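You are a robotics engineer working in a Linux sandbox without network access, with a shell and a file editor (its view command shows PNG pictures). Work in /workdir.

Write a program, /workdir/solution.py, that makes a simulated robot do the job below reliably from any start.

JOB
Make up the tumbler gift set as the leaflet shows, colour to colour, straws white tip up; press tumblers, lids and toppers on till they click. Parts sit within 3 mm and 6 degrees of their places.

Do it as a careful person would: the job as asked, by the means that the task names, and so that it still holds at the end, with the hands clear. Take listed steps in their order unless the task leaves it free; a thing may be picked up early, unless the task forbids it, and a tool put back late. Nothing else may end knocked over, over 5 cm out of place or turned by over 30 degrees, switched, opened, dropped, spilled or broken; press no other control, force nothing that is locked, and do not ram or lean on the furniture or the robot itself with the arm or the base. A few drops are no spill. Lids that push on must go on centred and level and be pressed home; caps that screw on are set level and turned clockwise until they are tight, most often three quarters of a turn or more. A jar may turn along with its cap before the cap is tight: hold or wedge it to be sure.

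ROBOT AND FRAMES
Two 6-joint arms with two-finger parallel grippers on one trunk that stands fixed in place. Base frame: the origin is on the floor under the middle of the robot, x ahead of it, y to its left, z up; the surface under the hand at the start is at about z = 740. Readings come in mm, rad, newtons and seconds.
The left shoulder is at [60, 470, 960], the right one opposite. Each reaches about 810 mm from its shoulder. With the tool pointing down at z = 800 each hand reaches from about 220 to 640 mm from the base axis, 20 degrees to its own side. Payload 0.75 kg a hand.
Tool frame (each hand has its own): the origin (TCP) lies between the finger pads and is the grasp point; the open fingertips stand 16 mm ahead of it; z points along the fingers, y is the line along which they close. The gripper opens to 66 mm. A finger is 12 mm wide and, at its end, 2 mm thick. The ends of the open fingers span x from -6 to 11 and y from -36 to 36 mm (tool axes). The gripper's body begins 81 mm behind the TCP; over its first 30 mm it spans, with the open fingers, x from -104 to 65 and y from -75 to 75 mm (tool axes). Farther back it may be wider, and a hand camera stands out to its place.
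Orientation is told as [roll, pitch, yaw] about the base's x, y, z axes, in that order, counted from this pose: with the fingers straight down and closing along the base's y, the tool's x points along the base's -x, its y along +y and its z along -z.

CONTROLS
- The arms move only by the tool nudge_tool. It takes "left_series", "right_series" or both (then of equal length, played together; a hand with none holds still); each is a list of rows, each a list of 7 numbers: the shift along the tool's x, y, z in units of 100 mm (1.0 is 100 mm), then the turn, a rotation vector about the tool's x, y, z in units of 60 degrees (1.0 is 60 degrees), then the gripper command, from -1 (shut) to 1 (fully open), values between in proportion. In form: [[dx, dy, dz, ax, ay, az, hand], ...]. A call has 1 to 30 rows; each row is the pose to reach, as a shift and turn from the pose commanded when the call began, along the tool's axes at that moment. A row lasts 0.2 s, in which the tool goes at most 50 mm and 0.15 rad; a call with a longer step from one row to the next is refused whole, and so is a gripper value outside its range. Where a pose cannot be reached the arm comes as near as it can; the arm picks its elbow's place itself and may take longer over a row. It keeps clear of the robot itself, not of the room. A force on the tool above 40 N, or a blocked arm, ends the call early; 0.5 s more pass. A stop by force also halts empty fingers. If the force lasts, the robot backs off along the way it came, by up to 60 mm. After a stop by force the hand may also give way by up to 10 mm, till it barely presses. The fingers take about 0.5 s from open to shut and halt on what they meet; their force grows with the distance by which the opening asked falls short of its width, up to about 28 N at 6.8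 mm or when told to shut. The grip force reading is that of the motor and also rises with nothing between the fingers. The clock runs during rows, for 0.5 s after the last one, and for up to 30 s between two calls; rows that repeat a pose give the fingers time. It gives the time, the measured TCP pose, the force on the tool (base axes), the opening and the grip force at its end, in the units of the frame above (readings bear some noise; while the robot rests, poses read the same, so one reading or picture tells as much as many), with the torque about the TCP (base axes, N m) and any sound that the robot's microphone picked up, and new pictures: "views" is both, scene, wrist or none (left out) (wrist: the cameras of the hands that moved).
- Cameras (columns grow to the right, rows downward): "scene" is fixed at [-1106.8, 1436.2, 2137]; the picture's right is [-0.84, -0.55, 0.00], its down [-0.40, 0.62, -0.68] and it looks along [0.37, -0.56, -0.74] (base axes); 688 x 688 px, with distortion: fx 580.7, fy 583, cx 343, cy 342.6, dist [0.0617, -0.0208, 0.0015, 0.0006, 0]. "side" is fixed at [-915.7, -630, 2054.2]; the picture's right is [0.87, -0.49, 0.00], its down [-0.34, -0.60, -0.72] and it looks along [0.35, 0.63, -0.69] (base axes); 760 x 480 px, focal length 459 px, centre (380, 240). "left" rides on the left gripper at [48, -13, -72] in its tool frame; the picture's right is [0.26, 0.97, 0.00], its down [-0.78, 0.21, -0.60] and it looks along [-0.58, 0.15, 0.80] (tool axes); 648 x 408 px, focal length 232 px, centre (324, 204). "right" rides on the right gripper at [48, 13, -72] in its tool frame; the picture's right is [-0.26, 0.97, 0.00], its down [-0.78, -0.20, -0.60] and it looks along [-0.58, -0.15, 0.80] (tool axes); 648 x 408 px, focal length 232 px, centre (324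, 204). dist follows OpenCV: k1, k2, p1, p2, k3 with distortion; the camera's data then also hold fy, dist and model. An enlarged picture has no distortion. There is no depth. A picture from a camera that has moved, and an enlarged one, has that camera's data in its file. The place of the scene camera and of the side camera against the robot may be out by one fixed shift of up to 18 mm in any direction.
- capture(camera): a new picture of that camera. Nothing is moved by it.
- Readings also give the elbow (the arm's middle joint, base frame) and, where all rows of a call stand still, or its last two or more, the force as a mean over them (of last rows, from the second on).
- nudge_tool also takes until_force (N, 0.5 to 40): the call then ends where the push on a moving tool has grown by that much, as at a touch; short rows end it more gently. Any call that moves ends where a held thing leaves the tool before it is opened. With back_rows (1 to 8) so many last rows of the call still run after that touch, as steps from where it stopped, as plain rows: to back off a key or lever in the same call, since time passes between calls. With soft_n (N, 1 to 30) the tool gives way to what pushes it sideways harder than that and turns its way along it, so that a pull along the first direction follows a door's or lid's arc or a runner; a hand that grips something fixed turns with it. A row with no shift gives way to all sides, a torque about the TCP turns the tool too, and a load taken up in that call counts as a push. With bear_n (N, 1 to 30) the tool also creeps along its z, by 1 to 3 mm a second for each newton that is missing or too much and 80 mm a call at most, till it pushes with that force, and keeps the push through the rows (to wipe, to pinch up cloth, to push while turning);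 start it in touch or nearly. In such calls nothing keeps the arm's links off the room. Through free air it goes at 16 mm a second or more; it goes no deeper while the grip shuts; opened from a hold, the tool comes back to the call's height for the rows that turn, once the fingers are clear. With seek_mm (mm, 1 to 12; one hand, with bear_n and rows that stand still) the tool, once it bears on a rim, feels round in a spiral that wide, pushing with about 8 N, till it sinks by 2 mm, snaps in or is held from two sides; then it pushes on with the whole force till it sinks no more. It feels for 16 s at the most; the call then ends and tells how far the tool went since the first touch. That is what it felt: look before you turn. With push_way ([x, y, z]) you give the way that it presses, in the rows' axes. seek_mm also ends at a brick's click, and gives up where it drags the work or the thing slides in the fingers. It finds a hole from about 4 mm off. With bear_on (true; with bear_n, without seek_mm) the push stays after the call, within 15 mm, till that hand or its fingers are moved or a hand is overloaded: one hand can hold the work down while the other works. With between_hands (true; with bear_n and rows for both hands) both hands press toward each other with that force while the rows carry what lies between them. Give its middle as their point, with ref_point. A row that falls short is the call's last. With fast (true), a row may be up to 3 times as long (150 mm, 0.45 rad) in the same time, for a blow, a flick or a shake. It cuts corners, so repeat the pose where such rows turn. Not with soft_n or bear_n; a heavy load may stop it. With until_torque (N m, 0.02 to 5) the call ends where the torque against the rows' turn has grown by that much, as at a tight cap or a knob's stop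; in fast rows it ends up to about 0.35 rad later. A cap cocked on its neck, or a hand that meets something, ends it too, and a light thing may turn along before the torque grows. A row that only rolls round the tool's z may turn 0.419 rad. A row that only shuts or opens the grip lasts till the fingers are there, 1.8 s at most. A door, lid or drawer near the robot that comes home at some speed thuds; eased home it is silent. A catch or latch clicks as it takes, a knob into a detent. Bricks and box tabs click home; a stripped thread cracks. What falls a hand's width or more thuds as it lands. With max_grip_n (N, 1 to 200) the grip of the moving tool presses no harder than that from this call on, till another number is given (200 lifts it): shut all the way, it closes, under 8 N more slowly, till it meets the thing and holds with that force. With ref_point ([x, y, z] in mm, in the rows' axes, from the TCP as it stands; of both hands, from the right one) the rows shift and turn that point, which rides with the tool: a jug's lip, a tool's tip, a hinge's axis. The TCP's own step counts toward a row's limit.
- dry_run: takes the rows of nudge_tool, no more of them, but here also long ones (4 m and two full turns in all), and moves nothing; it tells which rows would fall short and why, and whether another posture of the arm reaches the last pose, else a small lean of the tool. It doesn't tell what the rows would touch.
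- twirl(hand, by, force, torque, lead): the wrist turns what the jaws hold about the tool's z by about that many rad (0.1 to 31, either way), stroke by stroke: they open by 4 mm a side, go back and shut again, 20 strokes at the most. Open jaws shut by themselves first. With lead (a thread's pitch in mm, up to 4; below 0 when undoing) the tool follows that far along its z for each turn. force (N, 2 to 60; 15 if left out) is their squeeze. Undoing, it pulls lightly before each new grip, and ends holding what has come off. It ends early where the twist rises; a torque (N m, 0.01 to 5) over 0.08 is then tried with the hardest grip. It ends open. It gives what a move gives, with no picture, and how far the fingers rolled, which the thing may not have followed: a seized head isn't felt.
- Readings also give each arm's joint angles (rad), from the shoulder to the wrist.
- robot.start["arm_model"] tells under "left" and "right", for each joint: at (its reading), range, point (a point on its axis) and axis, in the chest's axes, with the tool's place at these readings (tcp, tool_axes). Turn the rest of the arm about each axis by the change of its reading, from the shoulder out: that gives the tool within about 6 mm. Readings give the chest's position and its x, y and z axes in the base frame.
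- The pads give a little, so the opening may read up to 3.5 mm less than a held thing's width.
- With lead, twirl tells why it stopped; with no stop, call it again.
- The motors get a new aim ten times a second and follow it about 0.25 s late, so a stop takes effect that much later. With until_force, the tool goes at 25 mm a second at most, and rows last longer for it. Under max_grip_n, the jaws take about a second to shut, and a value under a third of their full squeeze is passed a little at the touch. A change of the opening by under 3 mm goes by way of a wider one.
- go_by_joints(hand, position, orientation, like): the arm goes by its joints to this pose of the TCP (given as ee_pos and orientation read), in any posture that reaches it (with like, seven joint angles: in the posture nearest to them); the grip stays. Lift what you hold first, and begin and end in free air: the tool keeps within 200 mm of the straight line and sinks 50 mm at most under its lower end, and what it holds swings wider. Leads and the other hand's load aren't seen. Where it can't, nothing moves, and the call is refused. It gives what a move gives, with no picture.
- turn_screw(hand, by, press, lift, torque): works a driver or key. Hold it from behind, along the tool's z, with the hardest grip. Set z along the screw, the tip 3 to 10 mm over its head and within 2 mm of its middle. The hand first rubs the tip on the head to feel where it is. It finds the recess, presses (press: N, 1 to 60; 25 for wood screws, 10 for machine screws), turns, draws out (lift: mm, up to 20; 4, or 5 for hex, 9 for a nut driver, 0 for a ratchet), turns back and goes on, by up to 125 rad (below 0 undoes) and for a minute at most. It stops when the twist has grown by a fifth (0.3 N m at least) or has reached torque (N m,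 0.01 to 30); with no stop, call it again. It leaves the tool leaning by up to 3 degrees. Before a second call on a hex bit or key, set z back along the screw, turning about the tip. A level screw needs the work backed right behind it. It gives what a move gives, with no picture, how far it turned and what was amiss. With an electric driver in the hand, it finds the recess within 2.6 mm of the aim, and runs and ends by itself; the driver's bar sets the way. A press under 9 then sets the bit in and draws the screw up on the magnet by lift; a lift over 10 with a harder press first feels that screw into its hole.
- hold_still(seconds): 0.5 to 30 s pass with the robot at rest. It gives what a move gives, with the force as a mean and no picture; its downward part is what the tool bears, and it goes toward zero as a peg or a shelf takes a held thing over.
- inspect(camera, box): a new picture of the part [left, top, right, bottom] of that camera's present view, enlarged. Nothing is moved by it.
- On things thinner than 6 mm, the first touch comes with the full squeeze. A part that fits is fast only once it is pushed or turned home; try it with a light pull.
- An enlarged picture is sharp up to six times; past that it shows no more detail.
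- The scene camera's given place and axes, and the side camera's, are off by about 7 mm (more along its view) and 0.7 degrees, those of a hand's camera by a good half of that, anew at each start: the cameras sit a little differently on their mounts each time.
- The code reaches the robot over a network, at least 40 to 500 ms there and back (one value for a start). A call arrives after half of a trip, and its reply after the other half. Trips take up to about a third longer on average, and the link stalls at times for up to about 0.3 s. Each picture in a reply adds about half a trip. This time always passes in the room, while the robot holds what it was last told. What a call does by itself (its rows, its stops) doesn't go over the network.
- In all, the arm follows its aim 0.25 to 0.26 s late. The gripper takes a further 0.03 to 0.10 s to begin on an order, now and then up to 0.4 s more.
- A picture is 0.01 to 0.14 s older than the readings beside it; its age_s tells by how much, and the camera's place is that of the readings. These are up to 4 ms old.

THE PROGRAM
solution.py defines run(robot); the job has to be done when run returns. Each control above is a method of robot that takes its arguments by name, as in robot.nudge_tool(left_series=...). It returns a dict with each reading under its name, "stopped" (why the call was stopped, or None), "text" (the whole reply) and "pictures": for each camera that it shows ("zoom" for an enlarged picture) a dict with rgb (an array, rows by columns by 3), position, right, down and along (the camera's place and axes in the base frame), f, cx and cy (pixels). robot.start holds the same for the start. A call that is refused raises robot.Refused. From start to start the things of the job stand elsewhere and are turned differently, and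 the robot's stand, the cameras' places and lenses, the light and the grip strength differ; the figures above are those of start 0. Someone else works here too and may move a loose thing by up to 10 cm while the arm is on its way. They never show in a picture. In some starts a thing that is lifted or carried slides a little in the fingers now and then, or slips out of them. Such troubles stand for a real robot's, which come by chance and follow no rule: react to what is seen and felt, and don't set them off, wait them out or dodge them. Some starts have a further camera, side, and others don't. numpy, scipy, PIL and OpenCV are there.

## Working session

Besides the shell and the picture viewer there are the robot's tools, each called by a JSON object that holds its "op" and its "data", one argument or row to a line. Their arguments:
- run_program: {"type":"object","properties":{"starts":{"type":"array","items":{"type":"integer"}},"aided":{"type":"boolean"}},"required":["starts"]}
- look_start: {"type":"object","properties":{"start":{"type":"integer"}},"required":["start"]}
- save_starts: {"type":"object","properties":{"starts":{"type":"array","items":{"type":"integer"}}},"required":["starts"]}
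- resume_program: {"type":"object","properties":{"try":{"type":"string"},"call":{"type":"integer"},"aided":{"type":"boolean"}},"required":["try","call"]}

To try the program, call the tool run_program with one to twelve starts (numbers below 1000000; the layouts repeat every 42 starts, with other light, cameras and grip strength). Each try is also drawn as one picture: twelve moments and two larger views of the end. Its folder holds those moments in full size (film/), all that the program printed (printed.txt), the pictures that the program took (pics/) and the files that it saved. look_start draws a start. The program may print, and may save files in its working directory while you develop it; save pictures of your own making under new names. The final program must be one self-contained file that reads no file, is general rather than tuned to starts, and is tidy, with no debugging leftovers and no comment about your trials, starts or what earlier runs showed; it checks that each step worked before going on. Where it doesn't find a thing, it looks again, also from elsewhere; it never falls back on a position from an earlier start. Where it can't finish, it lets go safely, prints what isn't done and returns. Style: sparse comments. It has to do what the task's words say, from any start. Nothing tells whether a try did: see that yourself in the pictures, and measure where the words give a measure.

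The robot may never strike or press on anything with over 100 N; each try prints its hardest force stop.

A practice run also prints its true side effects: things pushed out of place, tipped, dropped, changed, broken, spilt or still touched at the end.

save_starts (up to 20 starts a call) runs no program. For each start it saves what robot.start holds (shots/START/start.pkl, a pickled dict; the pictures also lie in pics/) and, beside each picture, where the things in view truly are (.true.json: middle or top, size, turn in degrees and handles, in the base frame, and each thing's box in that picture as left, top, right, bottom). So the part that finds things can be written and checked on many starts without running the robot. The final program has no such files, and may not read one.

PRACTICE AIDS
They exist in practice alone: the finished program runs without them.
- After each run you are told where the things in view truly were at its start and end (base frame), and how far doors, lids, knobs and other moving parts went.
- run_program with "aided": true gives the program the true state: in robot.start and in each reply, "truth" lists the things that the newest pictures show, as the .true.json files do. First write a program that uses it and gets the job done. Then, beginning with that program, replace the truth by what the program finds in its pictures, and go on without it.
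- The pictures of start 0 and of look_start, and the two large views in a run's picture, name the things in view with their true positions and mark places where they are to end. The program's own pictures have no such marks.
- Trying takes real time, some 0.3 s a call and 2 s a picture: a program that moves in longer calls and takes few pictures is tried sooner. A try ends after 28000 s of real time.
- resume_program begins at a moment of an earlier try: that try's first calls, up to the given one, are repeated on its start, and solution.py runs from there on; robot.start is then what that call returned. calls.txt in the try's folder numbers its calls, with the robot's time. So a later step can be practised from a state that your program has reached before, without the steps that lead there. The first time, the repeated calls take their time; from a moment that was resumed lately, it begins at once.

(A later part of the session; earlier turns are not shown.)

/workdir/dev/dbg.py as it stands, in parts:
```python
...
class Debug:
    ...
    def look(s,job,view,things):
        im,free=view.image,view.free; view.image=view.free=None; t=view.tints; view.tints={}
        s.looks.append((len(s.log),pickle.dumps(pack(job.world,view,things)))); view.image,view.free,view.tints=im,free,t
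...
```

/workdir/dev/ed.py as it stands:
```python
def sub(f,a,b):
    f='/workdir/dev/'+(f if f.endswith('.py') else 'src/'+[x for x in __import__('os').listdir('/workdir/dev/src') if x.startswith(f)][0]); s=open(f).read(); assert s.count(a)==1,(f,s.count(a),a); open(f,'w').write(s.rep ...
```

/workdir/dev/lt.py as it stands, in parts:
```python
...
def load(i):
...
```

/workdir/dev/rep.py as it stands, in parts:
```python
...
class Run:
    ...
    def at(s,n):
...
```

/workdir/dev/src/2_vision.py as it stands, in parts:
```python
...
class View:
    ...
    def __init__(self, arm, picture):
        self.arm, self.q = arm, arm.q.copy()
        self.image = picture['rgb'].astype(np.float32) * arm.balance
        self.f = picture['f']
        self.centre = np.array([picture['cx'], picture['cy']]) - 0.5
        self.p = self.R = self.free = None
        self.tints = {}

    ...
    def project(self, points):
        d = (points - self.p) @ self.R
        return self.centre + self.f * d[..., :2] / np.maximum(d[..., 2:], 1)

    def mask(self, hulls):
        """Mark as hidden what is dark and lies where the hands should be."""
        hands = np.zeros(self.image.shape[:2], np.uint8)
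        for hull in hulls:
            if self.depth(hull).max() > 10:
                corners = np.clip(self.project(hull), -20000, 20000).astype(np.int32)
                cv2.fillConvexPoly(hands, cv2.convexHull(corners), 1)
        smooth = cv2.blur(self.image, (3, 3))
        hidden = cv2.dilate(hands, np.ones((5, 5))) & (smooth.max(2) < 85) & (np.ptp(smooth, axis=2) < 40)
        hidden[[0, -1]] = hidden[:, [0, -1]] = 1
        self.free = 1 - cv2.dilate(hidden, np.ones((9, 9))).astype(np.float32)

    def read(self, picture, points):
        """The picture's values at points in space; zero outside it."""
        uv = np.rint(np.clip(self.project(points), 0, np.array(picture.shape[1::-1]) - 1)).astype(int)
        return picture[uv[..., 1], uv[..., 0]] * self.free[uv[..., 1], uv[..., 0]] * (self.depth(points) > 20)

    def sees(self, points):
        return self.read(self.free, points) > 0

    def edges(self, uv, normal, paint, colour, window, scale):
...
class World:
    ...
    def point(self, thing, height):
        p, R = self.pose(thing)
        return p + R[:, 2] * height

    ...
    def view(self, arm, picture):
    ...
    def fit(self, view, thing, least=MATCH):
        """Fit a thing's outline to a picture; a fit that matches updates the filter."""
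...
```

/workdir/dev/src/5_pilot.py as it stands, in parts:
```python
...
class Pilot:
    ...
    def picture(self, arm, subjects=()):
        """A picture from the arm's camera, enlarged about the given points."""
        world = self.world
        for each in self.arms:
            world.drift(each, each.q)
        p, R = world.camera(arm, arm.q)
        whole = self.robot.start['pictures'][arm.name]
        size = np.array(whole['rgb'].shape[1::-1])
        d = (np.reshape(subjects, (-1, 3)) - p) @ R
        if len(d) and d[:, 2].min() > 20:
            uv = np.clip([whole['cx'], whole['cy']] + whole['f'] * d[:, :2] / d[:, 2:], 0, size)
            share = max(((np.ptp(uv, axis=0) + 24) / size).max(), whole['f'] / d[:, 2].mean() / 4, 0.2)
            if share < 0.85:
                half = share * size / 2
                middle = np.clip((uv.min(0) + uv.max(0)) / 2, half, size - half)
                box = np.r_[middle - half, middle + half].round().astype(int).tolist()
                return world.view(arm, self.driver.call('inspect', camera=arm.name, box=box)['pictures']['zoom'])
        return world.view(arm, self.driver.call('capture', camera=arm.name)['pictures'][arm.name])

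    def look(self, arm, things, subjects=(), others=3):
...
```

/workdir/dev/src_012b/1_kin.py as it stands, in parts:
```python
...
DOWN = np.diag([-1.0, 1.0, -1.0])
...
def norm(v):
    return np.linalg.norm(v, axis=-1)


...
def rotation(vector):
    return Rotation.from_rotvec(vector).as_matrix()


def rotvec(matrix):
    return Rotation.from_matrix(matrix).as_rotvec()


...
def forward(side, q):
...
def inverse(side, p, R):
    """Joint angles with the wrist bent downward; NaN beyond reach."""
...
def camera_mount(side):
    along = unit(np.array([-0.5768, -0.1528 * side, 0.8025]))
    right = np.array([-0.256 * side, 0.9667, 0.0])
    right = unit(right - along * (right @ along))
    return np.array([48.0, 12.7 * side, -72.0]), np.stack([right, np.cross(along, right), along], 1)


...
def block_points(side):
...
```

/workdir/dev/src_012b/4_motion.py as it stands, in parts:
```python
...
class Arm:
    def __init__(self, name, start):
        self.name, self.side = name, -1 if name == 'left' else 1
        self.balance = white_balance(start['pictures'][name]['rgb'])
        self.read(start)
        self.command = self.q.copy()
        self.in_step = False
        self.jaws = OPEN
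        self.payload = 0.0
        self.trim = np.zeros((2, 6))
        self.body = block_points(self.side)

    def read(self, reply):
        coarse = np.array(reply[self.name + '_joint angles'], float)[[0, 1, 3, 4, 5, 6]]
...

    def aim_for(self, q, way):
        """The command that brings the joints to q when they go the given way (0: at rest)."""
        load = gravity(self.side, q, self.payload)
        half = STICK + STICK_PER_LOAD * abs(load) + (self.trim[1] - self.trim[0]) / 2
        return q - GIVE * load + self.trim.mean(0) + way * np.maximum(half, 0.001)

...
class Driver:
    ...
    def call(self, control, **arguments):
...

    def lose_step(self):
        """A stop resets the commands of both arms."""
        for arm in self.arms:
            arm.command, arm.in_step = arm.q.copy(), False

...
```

```bash
cd /workdir; export OMP_NUM_THREADS=1 OPENBLAS_NUM_THREADS=1; cat > /tmp/a.py <<'EOF'
exec(open('/workdir/dev/lib.py').read())
ALL=[]
for d in sorted(glob.glob('/workdir/runs/013_*')):
    log=pickle.load(open(d+'/log.pkl','rb'))['log']; last=None; E=[]; info=[]
    for n,(name,k,o) in enumerate(log):
        if 'left_ee_pos' in o: last=o; lk=k
        if name in('inspect','capture'):
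            c=k['camera']; side=-1 if c=='left' else 1; pic=next(iter(o['pictures'].values()))
            Rc=np.array([pic['right'],pic['down'],pic['along']]).T; pl,ax=camera_mount(side); R=Rotation.from_matrix(Rc@ax.T).as_matrix(); p=np.array(pic['position'])-R@pl
            def pose(o): return np.array(o[c+'_ee_pos']),Rotation.from_euler('xyz',o[c+'_orientation']).as_matrix()@DOWN
            p0,R0=pose(last); s=lk.get(c+'_series')
            nx=next(((k2,o2) for nm,k2,o2 in log[n:] if 'left_ee_pos' in o2),None); still=nx and c+'_series' not in nx[0] and nx[0].get('hand')!=c
            p1,R1=pose(nx[1]) if still else (p0*np.nan,R0)
            E.append(np.r_[p-p0,rotvec(R@R0.T)*1000,p-p1,rotvec(R@R1.T)*1000+(0 if still else np.nan),side,0 if s is None else norm(np.array(s[-1][:3]))*100,n+1])
    E=np.array(E)
    for s in (-1,1):
        e=E[E[:,12]==s]; m=np.median(e[:,:6],0); r=e[:,:6]-m; r2=e[:,6:12]-m
        print(d[-8:],s,'median',m,'mad',1.48*np.median(abs(r),0),'next',1.48*np.nanmedian(abs(r2),0))
        ALL.append(np.c_[norm(r[:,:3]),norm(r[:,3:]),norm(r2[:,:3]),norm(r2[:,3:]),e[:,13]])
A=np.vstack(ALL)
for lo,hi in((-1,0),(0,8),(8,60),(60,2000)):
    a=A[(A[:,4]>lo)&(A[:,4]<=hi)]; print('move',lo,hi,len(a),'shift pct',np.percentile(a[:,0],[50,90,97,100]),'turn',np.percentile(a[:,1],[50,90,97,100]),'vs next',np.isfinite(a[:,3]).sum(),np.nanpercentile(a[:,3],[50,90,97,100]))
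EOF
python3 /tmp/a.py 2>&1 | grep -v Warn
```

```text
_start12 -1 median [ 0.38 -0.89 -0.31 -1.11  0.04 -0.6 ] mad [0.25 0.32 0.22 0.91 0.74 0.88] next [0.38 0.44 0.89 0.76 1.55 0.57]
_start12 1 median [-0.7  -0.44  0.38 -1.17 -0.04 -0.61] mad [0.23 0.25 0.22 0.68 0.57 0.85] next [0.25 0.19 0.47 1.08 0.88 0.85]
_start14 -1 median [-0.76 -1.04 -0.3   0.33 -1.27 -0.22] mad [0.21 0.26 0.19 0.65 0.71 0.74] next [0.33 0.3  0.73 1.54 1.99 0.73]
_start14 1 median [-0.56  0.    0.44  0.49 -1.35 -0.21] mad [0.15 0.23 0.18 0.75 0.73 0.92] next [0.19 0.2  0.31 0.68 0.51 1.01]
_start15 -1 median [ 0.98 -0.36 -0.35 -0.68 -0.2   1.67] mad [0.2  0.25 0.21 0.65 0.82 0.67] next [0.41 0.35 0.85 1.41 1.77 0.69]
_start15 1 median [-0.81 -0.5   0.38 -0.66  0.    1.51] mad [0.24 0.26 0.22 0.68 0.73 0.8 ] next [0.21 0.41 0.51 1.03 1.   0.85]
_start25 -1 median [-0.48  1.29 -0.21 -0.72 -0.67  0.55] mad [0.19 0.26 0.17 0.67 0.69 0.77] next [0.22 0.39 0.56 0.69 0.95 0.75]
_start25 1 median [ 0.04 -0.29  0.33 -0.59 -0.85  0.82] mad [0.23 0.33 0.2  0.55 0.69 0.92] next [0.22 0.28 0.32 0.86 0.85 1.08]
_start26 -1 median [-1.42 -0.13 -0.31  0.23  1.    0.23] mad [0.19 0.25 0.19 0.74 0.76 0.84] next [0.15 0.19 0.72 0.77 0.73 0.58]
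_start26 1 median [-0.27  0.21  0.38  0.57  0.92  0.08] mad [0.25 0.3  0.18 0.76 0.72 0.8 ] next [0.3  0.24 0.47 0.85 0.52 0.76]
_start27 -1 median [-1.1  -0.6  -0.2   0.3  -1.53 -1.94] mad [0.22 0.28 0.24 0.79 0.64 0.68] next [0.3  0.35 0.5  1.41 0.84 0.76]
_start27 1 median [-0.29  0.05  0.48  0.41 -1.69 -1.9 ] mad [0.26 0.22 0.23 0.76 0.74 0.79] next [0.32 0.14 0.61 1.16 1.16 0.79]
_start29 -1 median [-0.18  1.3  -0.37 -0.33 -0.22 -1.23] mad [0.22 0.26 0.17 0.67 0.63 0.64] next [0.31 0.33 0.69 1.24 1.46 0.84]
_start29 1 median [ 0.1  -0.61  0.4   0.18 -0.21 -1.32] mad [0.28 0.29 0.21 0.84 0.85 0.81] next [0.18 0.25 0.65 0.93 1.37 0.64]
3_start4 -1 median [ 0.17 -0.64 -0.2  -1.92  1.3  -0.28] mad [0.23 0.29 0.22 0.74 0.78 0.79] next [0.25 0.32 0.6  1.1  0.97 0.6 ]
3_start4 1 median [-0.75 -0.37  0.24 -1.73  1.56 -0.09] mad [0.2  0.21 0.24 0.83 0.63 0.79] next [0.19 0.22 0.26 1.14 0.99 0.65]
move -1 0 381 shift pct [0.29 0.52 0.68 0.92] turn [1.   1.61 1.86 2.66] vs next 177 [1.2  1.88 2.32 2.81]
move 0 8 15 shift pct [0.4  0.64 0.74 0.76] turn [1.1  1.46 1.68 1.8 ] vs next 10 [1.55 2.5  3.56 4.02]
move 8 60 742 shift pct [0.37 0.76 1.05 2.32] turn [1.16 2.71 4.41 8.65] vs next 86 [1.8  3.54 4.31 8.72]
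move 60 2000 707 shift pct [0.36 0.74 0.97 2.69] turn [1.14 2.37 4.64 7.54] vs next 246 [1.35 2.65 3.85 7.9 ]
```

```bash
cd /workdir; export OMP_NUM_THREADS=1 OPENBLAS_NUM_THREADS=1; cp -r dev/src dev/src_013
cat > /tmp/cmp.py <<'EOF'
import sys
args=sys.argv[1:]
__name__='x'
exec(open('/workdir/dev/rep.py').read())
out={}
for run in args[1:]:
    r=Run(run)
    for n in sorted(r.looks):
        w,v,ts=r.at(n)
        for t in ts:
            f=w.fit(v,t); out[run,n,str(t)]=(f.seen,f.share,f.surprise,*w.point(t,t.height/2),t.holder is not None)
pickle.dump(out,open(args[0],'wb'))
EOF
(python3 /tmp/cmp.py /tmp/c0a.pkl 013_12 013_15 & python3 /tmp/cmp.py /tmp/c0b.pkl 012_13 013_29; wait)
cat > /tmp/e.py <<'EOF'
exec(open('/workdir/dev/ed.py').read())
sub('2',"self.p = self.R = self.free = None","self.p = self.R = self.free = self.hands = None")
sub('2','''        """Mark as hidden what is dark and lies where the hands should be."""
        hands = np.zeros(self.image.shape[:2], np.uint8)
        for hull in hulls:
            if self.depth(hull).max() > 10:
                corners = np.clip(self.project(hull), -20000, 20000).astype(np.int32)
                cv2.fillConvexPoly(hands, cv2.convexHull(corners), 1)
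        smooth = cv2.blur(self.image, (3, 3))
        hidden = cv2.dilate(hands, np.ones((5, 5))) & (smooth.max(2) < 85) & (np.ptp(smooth, axis=2) < 40)
        hidden[[0, -1]] = hidden[:, [0, -1]] = 1
        self.free = 1 - cv2.dilate(hidden, np.ones((9, 9))).astype(np.float32)

    def read(self, picture, points):
        """The picture's values at points in space; zero outside it."""
        uv = np.rint(np.clip(self.project(points), 0, np.array(picture.shape[1::-1]) - 1)).astype(int)
        return picture[uv[..., 1], uv[..., 0]] * self.free[uv[..., 1], uv[..., 0]] * (self.depth(points) > 20)

    def sees(self, points):
        return self.read(self.free, points) > 0
''','''        """Mark as hidden what is dark and lies where the hands should be, and note how far off they are."""
        hands = np.full(self.image.shape[:2], 9999, np.float32)
        for hull in sorted(hulls, key=lambda hull: -self.depth(hull).min()):
            if self.depth(hull).max() > 10:
                corners = np.clip(self.project(hull), -20000, 20000).astype(np.int32)
                cv2.fillConvexPoly(hands, cv2.convexHull(corners), self.depth(hull).min())
        smooth = cv2.blur(self.image, (3, 3))
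        hidden = (cv2.erode(hands, np.ones((5, 5))) < 9999) & (smooth.max(2) < 85) & (np.ptp(smooth, axis=2) < 40)
        hidden[[0, -1]] = hidden[:, [0, -1]] = True
        hands[[0, -1]] = hands[:, [0, -1]] = 0
        self.free = 1 - cv2.dilate(hidden.astype(np.float32), np.ones((9, 9)))
        self.hands = cv2.erode(hands, np.ones((13, 13)))

    def pixels(self, points):
        uv = np.rint(np.clip(self.project(points), 0, np.array(self.free.shape[::-1]) - 1)).astype(int)
        return uv[..., 1], uv[..., 0]

    def read(self, picture, points):
        """The picture's values at points in space; zero outside it."""
        pixels = self.pixels(points)
        return picture[pixels] * self.free[pixels] * (self.depth(points) > 20)

    def sees(self, points):
        pixels, depth = self.pixels(points), self.depth(points)
        return (depth > 20) & ((self.free[pixels] > 0) | (depth < self.hands[pixels] - 3))
''')
sub('4',"""        self.body = block_points(self.side)
""","""        self.body = block_points(self.side)
        self.camera_leads = []
""")
sub('4',"""    def aim_for(self, q, way):""",'''    def read_camera(self, picture):
        """Catch up with an arm that has crept on since its last readings, by its camera's place."""
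        place, axes = camera_mount(self.side)
        R, chain = np.c_[picture['right'], picture['down'], picture['along']] @ axes.T, forward(self.side, self.q)
        self.camera_leads.append(np.r_[picture['position'] - R @ place - chain.p, rotvec(R @ chain.R.T)])
        crept = self.camera_leads[-1] - np.median(self.camera_leads, 0)
        q = inverse(self.side, chain.p + crept[:3], rotation(crept[3:]) @ chain.R)
        if norm(crept[3:]) > 0.0022 and abs(q - self.q).max() < 0.03:
            self.q = q

    def aim_for(self, q, way):''')
sub('5',"""                box = np.r_[middle - half, middle + half].round().astype(int).tolist()
                return world.view(arm, self.driver.call('inspect', camera=arm.name, box=box)['pictures']['zoom'])
        return world.view(arm, self.driver.call('capture', camera=arm.name)['pictures'][arm.name])
""","""                box = np.r_[middle - half, middle + half].round().astype(int).tolist()
        return world.view(arm, self.driver.shoot(arm, box))
""")
sub('5',"""        d = (np.reshape(subjects, (-1, 3)) - p) @ R
""","""        d, box = (np.reshape(subjects, (-1, 3)) - p) @ R, None
""")
sub('4',"""    def lose_step(self):""",'''    def shoot(self, arm, box):
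        if box:
            picture = self.call('inspect', camera=arm.name, box=box)['pictures']['zoom']
        else:
            picture = self.call('capture', camera=arm.name)['pictures'][arm.name]
        arm.read_camera(picture)
        return picture

    def lose_step(self):''')
sub('dbg.py',"im,free=view.image,view.free; view.image=view.free=None;","im,free=view.image,view.free;")
EOF
python3 /tmp/e.py
(python3 /tmp/cmp.py /tmp/c1a.pkl 013_12 013_15 & python3 /tmp/cmp.py /tmp/c1b.pkl 012_13 013_29; wait)
cat > /tmp/cmp2.py <<'EOF'
import pickle,numpy as np,collections
A={};B={}
for s in 'ab': A.update(pickle.load(open(f'/tmp/c0{s}.pkl','rb'))); B.update(pickle.load(open(f'/tmp/c1{s}.pkl','rb')))
G=collections.defaultdict(list)
for k in A:
    a,b=np.array(A[k],float),np.array(B[k],float); G[k[2].split()[-1],bool(a[6])].append(np.r_[a[:3],b[:3],np.linalg.norm(a[3:6]-b[3:6])])
    if abs(a[1]-b[1])>.12 and a[0]>10 or np.linalg.norm(a[3:6]-b[3:6])>.8: print(k,a[:3].round(2),b[:3].round(2),(b[3:6]-a[3:6]).round(1))
for g in sorted(G): print(g,len(G[g]),np.mean(G[g],0).round(2))
EOF
python3 /tmp/cmp2.py
```

```text
('013_12', 361, 'teal straw') [46.    0.39  4.25] [81.    0.22  4.61] [0. 0. 0.]
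('013_12', 367, 'teal straw') [47.    0.43  3.6 ] [89.    0.69  7.11] [ 1.7 -1.2  0.5]
('013_12', 373, 'teal straw') [42.    0.4   4.45] [86.    0.67  7.43] [ 1.9 -1.4  0.7]
('013_12', 379, 'teal straw') [52.    0.37  3.87] [88.    0.66  8.01] [ 1.5 -1.2  0.4]
('013_12', 385, 'teal straw') [53.    0.43  6.13] [83.    0.23  0.47] [0. 0. 0.]
('012_13', 252, 'teal tumbler') [76.    0.47  0.66] [88.    0.42  0.64] [-0.4  1.2  2.6]
('012_13', 256, 'teal tumbler') [49.    0.67  0.2 ] [61.    0.52  0.12] [-0.  -0.   0.6]
('012_13', 543, 'teal straw') [45.    0.71  1.32] [79.    0.84  1.98] [-0.5  0.9 -1.2]
('012_13', 545, 'teal straw') [40.    0.72  0.53] [80.    0.88  0.5 ] [ 0.1 -0.  -0. ]
('012_13', 552, 'teal straw') [48.    0.88  0.15] [51.    0.84  0.24] [-1.   0.8  0.1]
('012_13', 589, 'pink straw') [48.    0.71  1.26] [82.    0.85  2.76] [-0.4  1.1 -1.5]
('012_13', 597, 'pink straw') [56.    0.89  0.54] [59.    0.85  0.16] [-1.2  0.9 -0.1]
('013_29', 370, 'purple straw') [22.    1.    0.12] [56.   0.8  0.6] [ 0.3 -0.1 -0.3]
('013_29', 372, 'purple straw') [21.    1.    0.21] [58.    0.67  0.46] [ 0. -0. -0.]
('boot', False) 158 [39.2   0.66  0.53 39.2   0.66  0.53  0.  ]
('boot', True) 74 [68.85  0.96  0.46 68.85  0.96  0.46  0.  ]
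('lid', False) 161 [60.79  0.76  0.56 60.79  0.76  0.56  0.  ]
('lid', True) 80 [58.49  0.95  0.32 58.49  0.95  0.32  0.  ]
('stand', False) 84 [124.75   0.85   2.01 124.75   0.85   2.01   0.  ]
('straw', False) 138 [52.29  0.83  0.54 52.29  0.83  0.54  0.  ]
('straw', True) 115 [41.55  0.89  0.67 48.14  0.89  0.82  0.13]
('topper', False) 78 [84.65  0.95  0.42 84.65  0.95  0.42  0.  ]
('topper', True) 77 [44.83  0.95  0.38 44.83  0.95  0.38  0.  ]
('tumbler', False) 154 [138.32   0.82   1.04 138.32   0.82   1.04   0.  ]
('tumbler', True) 85 [1.2899e+02 7.8000e-01 6.3000e-01 1.3092e+02 7.7000e-01 6.4000e-01
 5.0000e-02]
```

```bash
cd /workdir; ls; ls dev dev/src; wc -l dev/src/*
```

```text
dev
lay.py
pics
runs
shots
solution.py
start0
dev:
004_start3.poses
004_start8.poses
ba0.py
base.py
bench.py
br.py
bsum.py
build.sh
cal.py
cases.py
crop.py
d1.py
d2.py
d3.py
d4.py
dbg.py
e2.py
e3.py
e4.py
ed.py
fake.py
fakeall.sh
fing0.py
fing1.py
fk2.py
lib.py
loc.py
lt.py
m1.py
m2.py
modes.py
mont.py
nt.sh
old5.py
ov0.py
raw.py
reach.py
rep.py
s1.py
s2.py
s3.py
s4.py
shape.py
sm.py
src
src_009
src_010
src_011
src_012b
src_013
st.py
sv.py
t1.py
t2.py
t3.py
t4.py
t5.py
t6.py
t7.py
tr.py
tt.py
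v1.py
vis0.py

dev/src:
1_kin.py
2_vision.py
3_find.py
4_motion.py
5_pilot.py
6_scout.py
7_plan.py
8_job.py
   192 dev/src/1_kin.py
   588 dev/src/2_vision.py
   253 dev/src/3_find.py
   196 dev/src/4_motion.py
   221 dev/src/5_pilot.py
   204 dev/src/6_scout.py
   280 dev/src/7_plan.py
   477 dev/src/8_job.py
  2411 total
```

```bash
cd /workdir; cat dev/src/8_job*
```

```text
# ---------------------------------------------------------------- handling a part


class Astray(Mishap):
    def __init__(self, thing):
        super().__init__(f'the {thing} is not where it was')
        self.thing = thing


def about(point, reach):
    return [point + [x, y, 0] for x, y in ((reach, 0), (-reach, 0), (0, reach), (0, -reach))]


class Handler(Planner):
    """Takes, passes on, puts on and lets go of parts, checking each move by eye."""

    def span(self, thing, low, high, margin):
        ends = [self.world.point(thing, z) for z in (max(low, 0), min(high, thing.height))]
        across = self.world.pose(thing)[1][:, :2].T * (thing.radius + margin)
        return [end + way * side for end in ends for side in across for way in (1, -1)]

    def servo(self, arm, goal, tolerance, tries=3):
        """Correct the hand until the readings put the grasp point at the goal."""
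        for _ in range(tries):
            point, R = goal()
            miss = self.grip_pose(arm)[0] - point
            DBG.note('  servo', miss)  #D
            if norm(miss * [1, 1, 0.5]) < tolerance:
                break
            self.line(arm, point, R)

    def take(self, hold, thing):
        """Close in on a part, watching it, and grip it."""
        world, arm, handling = self.world, hold.arm, HANDLING[thing.kind]
        standing = world.stands(thing)
        way = -hold.R[:, 2] if thing.holder else unit(UP - hold.R[:, 1] * hold.R[2, 1])
        tips = (finger_points(handling.berth) - GRIP) @ hold.R.T + world.point(thing, hold.height)
        off = np.clip((world.solid(thing) @ way).max() - (tips @ way).min() + 5, 15, 70)

        def goal(distance):
            point, axis, jaws = world.point(thing, hold.height), world.pose(thing)[1][:, 2], hold.R[:, 1]
            skew = axis @ jaws * (not hold.skew)
            R = swing(jaws, unit(jaws - axis * skew * (abs(skew) > 3 * DEG))) @ hold.R
            floor = 0 if thing.holder else world.solid(thing)[:, 2].min()
            return point + UP * rise(point, R, handling.berth, floor) + distance * way, R

        def sight(spread, lean):
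            if not thing.holder:
                world.loosen(thing, [spread, spread, 0.2 * spread, lean, lean, 1.5 * lean], hold.height)
            subjects = self.span(thing, (hold.height - 50) * standing, thing.height, 8 + 2 * spread)
            if not matches(self.look(arm, [thing], subjects)[thing]):
                raise Astray(thing)

        thing.tried.append(hold)
        arm.jaws = handling.berth
        self.travel(arm, self.reading_for(arm, *goal(off + 28)))
        sight(3.0, 3.0 if thing.kind in ('lid', 'topper') else 0.7)
        self.retreats[arm] = goal(off + 20)[0]
        self.line(arm, *goal(off))
        sight(0.7, 0.3)
        self.servo(arm, lambda: goal(off), (handling.berth - handling.width) / 4.5)
        self.line(arm, *goal(0), step=7)
        sight(0.7, 0.3)
        self.servo(arm, lambda: goal(0), 1.6, 2)
        self.driver.grip(arm, 0, 5)
        DBG.note('  gap', arm.gap, DBG.force(arm))  #D
        if not -5 < arm.gap - handling.width < 3:
            raise Mishap(f'the jaws missed the {thing}')
        at, axes = world.tool(arm)
        point, R = axes.T @ (world.point(thing, hold.height) - at), axes.T @ world.pose(thing)[1]
        R = swing(R[:, 2], unit(R[:, 2] * [1, 0, 1])) @ R
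        spread = np.array([1.2, 0.5, 1.2, 1.2, 2.5, 1.2]) * (1 + abs(hold.skew) / (12 * DEG))
        world.put(thing, point * [1, 0, 1] - R[:, 2] * hold.height, R, spread, arm, hold.height)
        arm.payload = handling.mass
        thing.tried.pop()

    def check_hold(self, thing):
        if thing.holder.gap < HANDLING[thing.kind].width - 5:
            raise Mishap(f'the {thing} has slipped out')

    def pick(self, hold, thing):
        arm = hold.arm
        lift = 48 if thing.kind == 'straw' and self.world.stands(thing) else 28
        self.park(self.other(arm))
        self.take(hold, thing)
        self.driver.clicked = False
        point, R = self.grip_pose(arm)
        self.retreats[arm] = point + UP * lift
        self.line(arm, point + UP * lift, R, free=False)
        self.check_hold(thing)
        self.look(arm, [thing])

    def over(self, thing, foot, yaw):
        """The grasp point and tool axes that stand the held part upright on `foot`."""
        p, axes = self.world.local(thing)
        R = attitude(yaw, self.grip_of(thing).tilt[0])
        R = swing(R @ axes[:, 2], UP) @ R
        return foot + R @ (GRIP - p), R

    def release(self, thing):
        arm, (p, R) = thing.holder, self.world.pose(thing)
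        self.driver.grip(arm, HANDLING[thing.kind].width + 16)
        self.world.put(thing, p, R, [1.5, 1.5, 2.0, 1.0, 1.0, 0])
        arm.payload = 0.0
        point, axes = self.grip_pose(arm)
        self.retreats[arm] = np.r_[point[:2], self.world.solid(thing)[:, 2].max() + 32]
        self.regain(arm)
        self.line(arm, self.retreats[arm], axes, free=False)

    def set_down(self, thing, spot):
        world, arm = self.world, thing.holder
        yaw = YAWS[self.ground_costs(arm, thing, self.grip_of(thing), spot).argmin()]
        self.park(self.other(arm))
        self.travel(arm, self.reading_for(arm, *self.over(thing, spot + 36 * UP, yaw)))
        self.check_hold(thing)
        world.slacken(thing, 1.0)
        self.look(arm, [thing])
        self.retreats[arm] = self.grip_pose(arm)[0]
        self.line(arm, *self.over(thing, spot - 2 * UP, yaw), step=6, free=False)
        self.release(thing)
        world.put(thing, np.r_[world.pose(thing)[0][:2], spot[2]], np.eye(3), [2, 2, 2, 1, 1, 0])
        if not matches(self.look(arm, [thing])[thing]):
            raise Astray(thing)

    def put_aside(self, thing):
        """Let go of a part that cannot go on now: stand it on free ground, or else lower it as it is held."""
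        arm, grip, here = thing.holder, self.grip_of(thing), self.world.pose(thing)[0]
        spots = self.free_spots(thing, lambda spots: norm(spots - (here + shoulder(arm.side)) / 2) / 100, 6)
        for spot in spots:
            if thing.kind != 'straw' and np.isfinite(self.ground_costs(arm, thing, grip, spot).min() + grip_cost(thing, grip)):
                return self.set_down(thing, spot)
        R = attitude(YAWS, wrapped(grip.tilt[0], 90 * DEG))
        for spot in spots:
            point = spot + UP * (5 - ((self.hull(arm) - GRIP) @ R[0, 2]).min())
            costs = self.awkwardness(arm, point + 10 * UP, R, arm.gap, (0, 30 * UP), [thing])
            if np.isfinite(costs.min()):
                self.travel(arm, self.reading_for(arm, point + 40 * UP, R[costs.argmin()]))
                self.line(arm, point, R[costs.argmin()], step=6, free=False)
                break
        self.release(thing)
        self.world.forget(thing)

    def hand_over(self, thing, meeting, hold):
        giver, handling = thing.holder, HANDLING[thing.kind]
        self.park(hold.arm)
        self.travel(giver, self.reading_for(giver, *meeting))
        self.check_hold(thing)
        self.world.slacken(thing, 1.6)
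        self.look(giver, [thing])
        self.take(hold, thing)
        del self.retreats[hold.arm]
        point, R = self.grip_pose(giver)
        self.retreats[giver] = point - 70 * R[:, 2]
        giver.payload = 0.0
        self.driver.grip(giver, handling.berth + 6)
        self.line(giver, self.retreats[giver], R, free=False)
        self.check_hold(thing)
        self.look(hold.arm, [thing])

    def observe(self, thing, avoid):
        """Bring the free arm's camera to where it best sees how the held part stands over its base."""
        observer, base, point = self.other(thing.holder), self.base_of(thing), self.mouth(thing) + 8 * UP
        heading = self.world.doubt(thing, base, point)[1]
        slope = (38 if thing.kind in ('boot', 'tumbler') else 28) * DEG
        cost, q = self.vantage(observer, point, sideways(heading, slope, avoid), (thing, base))
        DBG.note(f'  observe cost {cost:.1f} doubt {self.world.doubt(thing, base, point)[0]:.1f} at {heading / DEG:.0f}')  #D
        if q is not None:
            avoid.append(bearing(point - self.world.camera(observer, q)[0]))
            if abs(q - observer.q).max() > 0.05:
                self.travel(observer, q)

    def watchers(self, arm):
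        return [each for each in (arm, self.other(arm)) if each not in self.parked]

    def sight(self, thing):
        """See the held part and its base with both cameras; tell whether all that was seen fitted."""
        base, mouth = self.base_of(thing), self.mouth(thing)
        self.check_hold(thing)
        subjects = self.span(thing, 0, 50 if thing.kind == 'straw' else thing.height, 6)
        subjects += about(mouth, max(thing.radius, base.radius) + 8) + about(mouth - 35 * UP, 8)
        fits = [self.look(arm, [base, thing], subjects) for arm in self.watchers(thing.holder)]
        for each in (base, thing):
            seen = [fit[each] for fit in fits if fit[each].seen >= 15]
            if seen and not any(map(matches, seen)):
                raise Astray(each)
        return all(map(matches, fits[-1].values()))

    def unsettle(self, thing, spread):
        """What a part goes onto may have shifted a little."""
        below = [self.parts[kind, thing.colour] for kind in KINDS[:KINDS.index(thing.kind)]]
        self.world.jostle(below or [self.stand], spread)
        self.world.loosen(self.base_of(thing), np.array([0.3, 0.3, 0.1, 0.15, 0.15, 0.3]) * spread)
        if thing.kind == 'topper':
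            self.world.loosen(below[-1], [0, 0, 0, spread, spread, 0], 120)

    def insert(self, thing):
        """Line the held part up over its base with both cameras, and put it on."""
        world, arm, handling, base = self.world, thing.holder, HANDLING[thing.kind], self.base_of(thing)
        yaw = YAWS[self.seat_costs(arm, thing, self.grip_of(thing)).argmin()]

        def goal(lift):
            return self.over(thing, self.mouth(thing) + UP * lift, yaw)

        def line_up():
            self.bound_for = {arm: [self.reading_for(arm, *goal(-share * handling.entry)) for share in (0.5, 1)]}
            try:
                for _ in range(3):
                    self.observe(thing, thing.vantages)
                    if self.sight(thing) and world.doubt(thing, base, self.mouth(thing))[0] < 0.85:
                        break
            finally:
                self.bound_for = {}

        self.park(self.other(arm))
        self.travel(arm, self.reading_for(arm, *goal(26)))
        self.retreats[arm] = goal(26)[0]
        self.check_hold(thing)
        for attempt in range(3):
            world.slacken(thing, 1 + thing.counts['mishaps'] / 2)
            self.unsettle(thing, 0.8)
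            if attempt:
                self.line(arm, *goal(16), step=7, free=False)
            self.look(arm, [base, thing])
            if attempt != 1:
                line_up()
            self.line(arm, *goal(9), step=7)
            self.sight(thing)
            self.line(arm, *goal(3.5), step=5)
            self.servo(arm, lambda: goal(3.5), 1.1, 4)
            DBG.state(self, thing, 'above')  #D
            point, R = goal(-5.5)
            self.line(arm, point, R, step=4, free=False)
            DBG.state(self, thing, 'in')  #D
            if self.driver.clicked or self.grip_pose(arm)[0][2] - point[2] < 3.2:
                return self.send_home(thing, yaw)
        raise Mishap(f'the {thing} does not go in')

    def send_home(self, thing, yaw):
        """Lower a part that has entered, press it until it clicks, and let go of it centred."""
        arm, handling = thing.holder, HANDLING[thing.kind]
        if not self.driver.clicked:
            point, R = self.over(thing, self.seat(thing) - 1.5 * UP, yaw)
            self.line(arm, point, R, step=5 if handling.entry < 50 else 12, free=False)
            DBG.state(self, thing, 'down')  #D
        if handling.press and not self.driver.clicked:
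            thing.counts['pushes'] += 1
            self.driver.push(arm, handling.press * np.array([0.6, 1, 1.5]))
            DBG.state(self, thing, 'pressed')  #D
        if handling.press:
            level = self.grip_pose(arm)[0][2] + 0.3
            point, R = self.over(thing, self.centre(thing), yaw)
            self.line(arm, np.r_[point[:2], level], R, free=False)
        self.release(thing)
        self.unsettle(thing, 0.8)
        self.settle(thing, 2.0, 2.5)
        subjects = self.span(thing, handling.entry, thing.height, 10) + about(self.mouth(thing) - 30 * UP, 10)
        fits = [self.look(each, [self.base_of(thing), thing], subjects)[thing] for each in self.watchers(arm)]
        DBG.state(self, thing, 'left')  #D
        if not any(map(matches, fits)):
            raise Astray(thing)

    def reseat(self, thing):
        """Take hold of a part that is on its base but not right, and send it home again."""
        grips = grips_on(thing)
        costs = {arm: self.seat_costs(arm, thing, grips) + grip_cost(thing, grips)[:, None] for arm in self.arms}
        arm = min(self.arms, key=lambda arm: costs[arm].min())
        i, k = np.unravel_index(costs[arm].argmin(), costs[arm].shape)
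        thing.counts['reseats'] += 1
        self.park(self.other(arm))
        self.take(Hold(arm, grips.height[i], attitude(YAWS[k], grips.tilt[i])), thing)
        self.send_home(thing, YAWS[k])

    def centre(self, thing):
        """The part's seat, or for a topper where that is when its straw stands upright."""
        seat = self.seat(thing)
        return np.r_[self.mouth(self.base_of(thing))[:2], seat[2]] if thing.kind == 'topper' else seat

    def settle(self, thing, slack, lean):
        entry = HANDLING[thing.kind].entry
        self.world.tie(thing, self.base_of(thing), self.seat(thing), [slack, slack, slack, lean, lean, 0], entry)


# ---------------------------------------------------------------- the job


class Job(Handler):
    """Works through the parts in the leaflet's order, taking stock after every mishap."""

    def __init__(self, robot):
        super().__init__(robot)
        self.upset = self.suspect = False

    def misfit(self, thing):
        """How far a part is beside and above its seat, and how far it leans."""
        p, R = self.world.pose(thing)
        high = p[2] - self.seat(thing)[2]
        off = p + R[:, 2] * max(HANDLING[thing.kind].entry - high, 0) - self.mouth(thing)
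        return norm(off[:2]), high, np.arccos(np.clip(R[2, 2], -1, 1)) / DEG

    def entered(self, thing):
        aside, high, lean = self.misfit(thing)
        if self.driver.clicked:
            return aside < 15 and abs(high) < 15 and lean < 30
        return aside < 3.5 and -5 < high < HANDLING[thing.kind].entry - 2 and lean < 12

    def is_home(self, thing):
        aside, high, lean = self.misfit(thing)
        DBG.note(f'home? {thing} aside {aside:.1f} high {high:.1f} lean {lean:.1f}', self.driver.clicked, self.world.point(thing, thing.height / 2) - self.centre(thing))  #D
        if self.driver.clicked:
            off = self.world.point(thing, thing.height / 2) - self.centre(thing)
            return thing.kind != 'topper' or norm(off[:2]) < 1.9 or thing.counts['reseats'] > 1
        if HANDLING[thing.kind].press:
            return thing.counts['pushes'] > 1 and aside < 2 and high < 1.2 and lean < 3
        return aside < 2.5 and high < 2.8 and (lean < 4.5 or thing.kind == 'straw')

    def locate(self, thing):
        """Find a part again: on its base if it was last there, else on the bench."""
        middle = self.seat(thing) + UP * thing.height / 2
        if thing.last is not None and norm((thing.last - middle)[:2]) < 25:
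            top = middle + UP * max(thing.height / 2 - 40, 0)
            views = self.circle(top, 230, surround(top, thing.radius + 45))
            self.unsettle(thing, 1.5)
            self.revisit(views, 4)
            self.adopt(thing, views, [(1, middle + lift * UP, UP) for lift in (0, 8)])
            DBG.located(self, thing)  #D
        if thing.p is None:
            self.search(thing)

    def step(self, thing):
        """Take a part one step nearer to its place."""
        if thing.p is None:
            return self.locate(thing)
        if not thing.holder and self.entered(thing):
            if self.is_home(thing):
                return self.accept(thing)
            if self.driver.clicked or thing.kind == 'straw' or thing.counts['pushes'] < 2 and thing.kind != 'boot':
                return self.reseat(thing)
        plan = self.plan(thing)
        DBG.plan(self, thing, plan)  #D
        if not thing.holder:
            self.pick(plan.hold, thing)
        elif plan.taker:
            thing.counts['regrips'] += 1
            self.hand_over(thing, plan.meeting, plan.taker)
        elif plan.spot is not None:
            thing.counts['regrips'] += 1
            self.set_down(thing, plan.spot)
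        else:
            self.insert(thing)

    def accept(self, thing):
        if thing.kind not in ('straw', 'topper'):
            self.settle(thing, 0.6 if thing.kind == 'boot' else 0.3, 0.3)
        thing.seated = True

    def review(self):
        """Look the stand and all that is on it over from several sides, and give up what is not there."""
        world, stand = self.world, self.stand
        seated = [thing for thing in self.parts.values() if thing.seated]
        points = np.vstack([world.solid(thing) for thing in [stand] + seated])
        views = self.circle((points.min(0) + points.max(0)) / 2, 340, points)

        def verdict(thing):
            fits = []
            for view in views:
                world.drift(view.arm, view.q, 400)
                fits.append(world.fit(view, thing))
            DBG.note(f'  review {thing}', [f'{f.seen} {f.share:.2f} {f.surprise:.0f}' for f in fits])  #D
            return 'there' if any(map(matches, fits)) else 'gone' if any(fit.seen >= 15 for fit in fits) else 'hidden'

        world.jostle([stand] + seated, 2.0)
        verdicts = {thing: verdict(thing) for thing in [stand] + seated}
        if verdicts[stand] == 'gone' and 'there' not in verdicts.values():
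            return self.follow_stand(seated)
        for thing in seated:
            if not (thing.kind == 'boot' or self.base_of(thing).seated) or verdicts[thing] == 'gone':
                print(f'the {thing} is not seen in its place')
                world.forget(thing)

    def follow_stand(self, seated):
        """Find the stand anew, and what was on it with it."""
        tops = max([TABLE + 30] + [self.world.solid(thing)[:, 2].max() for thing in seated])
        before = self.stand.p, self.stand.R
        for thing in [self.stand] + seated:
            self.world.forget(thing)
        try:
            self.search(self.stand, tops)
        finally:
            if self.stand.p is None:
                self.stand.p, self.stand.R = before
            for thing in seated:
                self.settle(thing, 1.0, 1.0)
                thing.seated = True

    def take_stock(self):
        """After a mishap: open the hands that hold nothing loose, and draw them back."""
        for arm in sorted(self.arms, key=lambda arm: self.held(arm) is not None):
            thing = self.held(arm)
            if thing and arm.gap < HANDLING[thing.kind].width - 5:
                DBG.note(f'dropped {thing}', self.world.pose(thing)[0])  #D
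                self.world.forget(thing)
                arm.payload = 0.0
            elif thing and thing.clicked:
                self.release(thing)
            if not self.held(arm) and arm.jaws < arm.gap + 3:
                self.driver.grip(arm, arm.gap + 16)
            self.regain(arm)
            if arm in self.retreats:
                self.line(arm, self.retreats.pop(arm), self.grip_pose(arm)[1], free=False)

    def next_part(self):
        for kind in KINDS:
            things = [thing for colour in COLOURS for thing in [self.parts[kind, colour]]
                      if not thing.seated and (kind == 'boot' or self.base_of(thing).seated)
                      and thing.counts['steps'] < 30 and thing.counts['mishaps'] < 7]
            if things:
                return max(things, key=lambda thing: (
                    thing.counts['steps'], min(norm(self.seat(thing) - shoulder(side)) for side in (-1, 1))))

    def attempt(self, action, thing=None):
        """Run an action, after putting right what the last one left; tell whether it went through."""
        try:
            if self.upset:
                self.upset = False
                self.take_stock()
            for arm in self.arms:
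                if self.held(arm) not in (None, thing):
                    self.put_aside(self.held(arm))
            if self.suspect:
                self.suspect = False
                self.review()
            else:
                action()
            return True
        except (Mishap, ValueError) as mishap:
            print(mishap)
            DBG.mishap(thing, mishap)  #D
            self.upset = True
            if isinstance(mishap, Astray) and not mishap.thing.holder:
                self.suspect = mishap.thing.seated or mishap.thing is self.stand
                if not self.suspect:
                    self.world.forget(mishap.thing)
            return False

    def bring_out(self, thing):
        if thing.p is None:
            self.locate(thing)
        if plan := self.way_out(thing):
            self.pick(plan.hold, thing)
            self.set_down(thing, plan.spot)

    def look_ahead(self):
        """Fetch out the lids and toppers that the growing set would shut in."""
        for thing in self.parts.values():
            while thing.kind in ('lid', 'topper') and thing.counts['mishaps'] < 3 and not thing.counts['steps']:
                if self.attempt(lambda: self.bring_out(thing), thing):
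                    break
                thing.counts['mishaps'] += 1

    def assemble(self):
        for _ in range(2):
            if self.stand.p is None:
                self.attempt(self.survey)
        for _ in range(2 * (self.stand.p is not None)):
            while thing := self.next_part():
                if thing.kind in ('boot', 'tumbler') and not thing.counts['steps']:
                    self.look_ahead()
                self.driver.clicked = thing.clicked
                thing.counts['steps'] += 1
                thing.counts['mishaps'] += not self.attempt(lambda: self.step(thing), thing)
                thing.clicked = self.driver.clicked
            if self.attempt(self.review) and not self.next_part():
                break
        for arm in self.arms * 2:
            self.attempt(lambda: self.park(arm))
```

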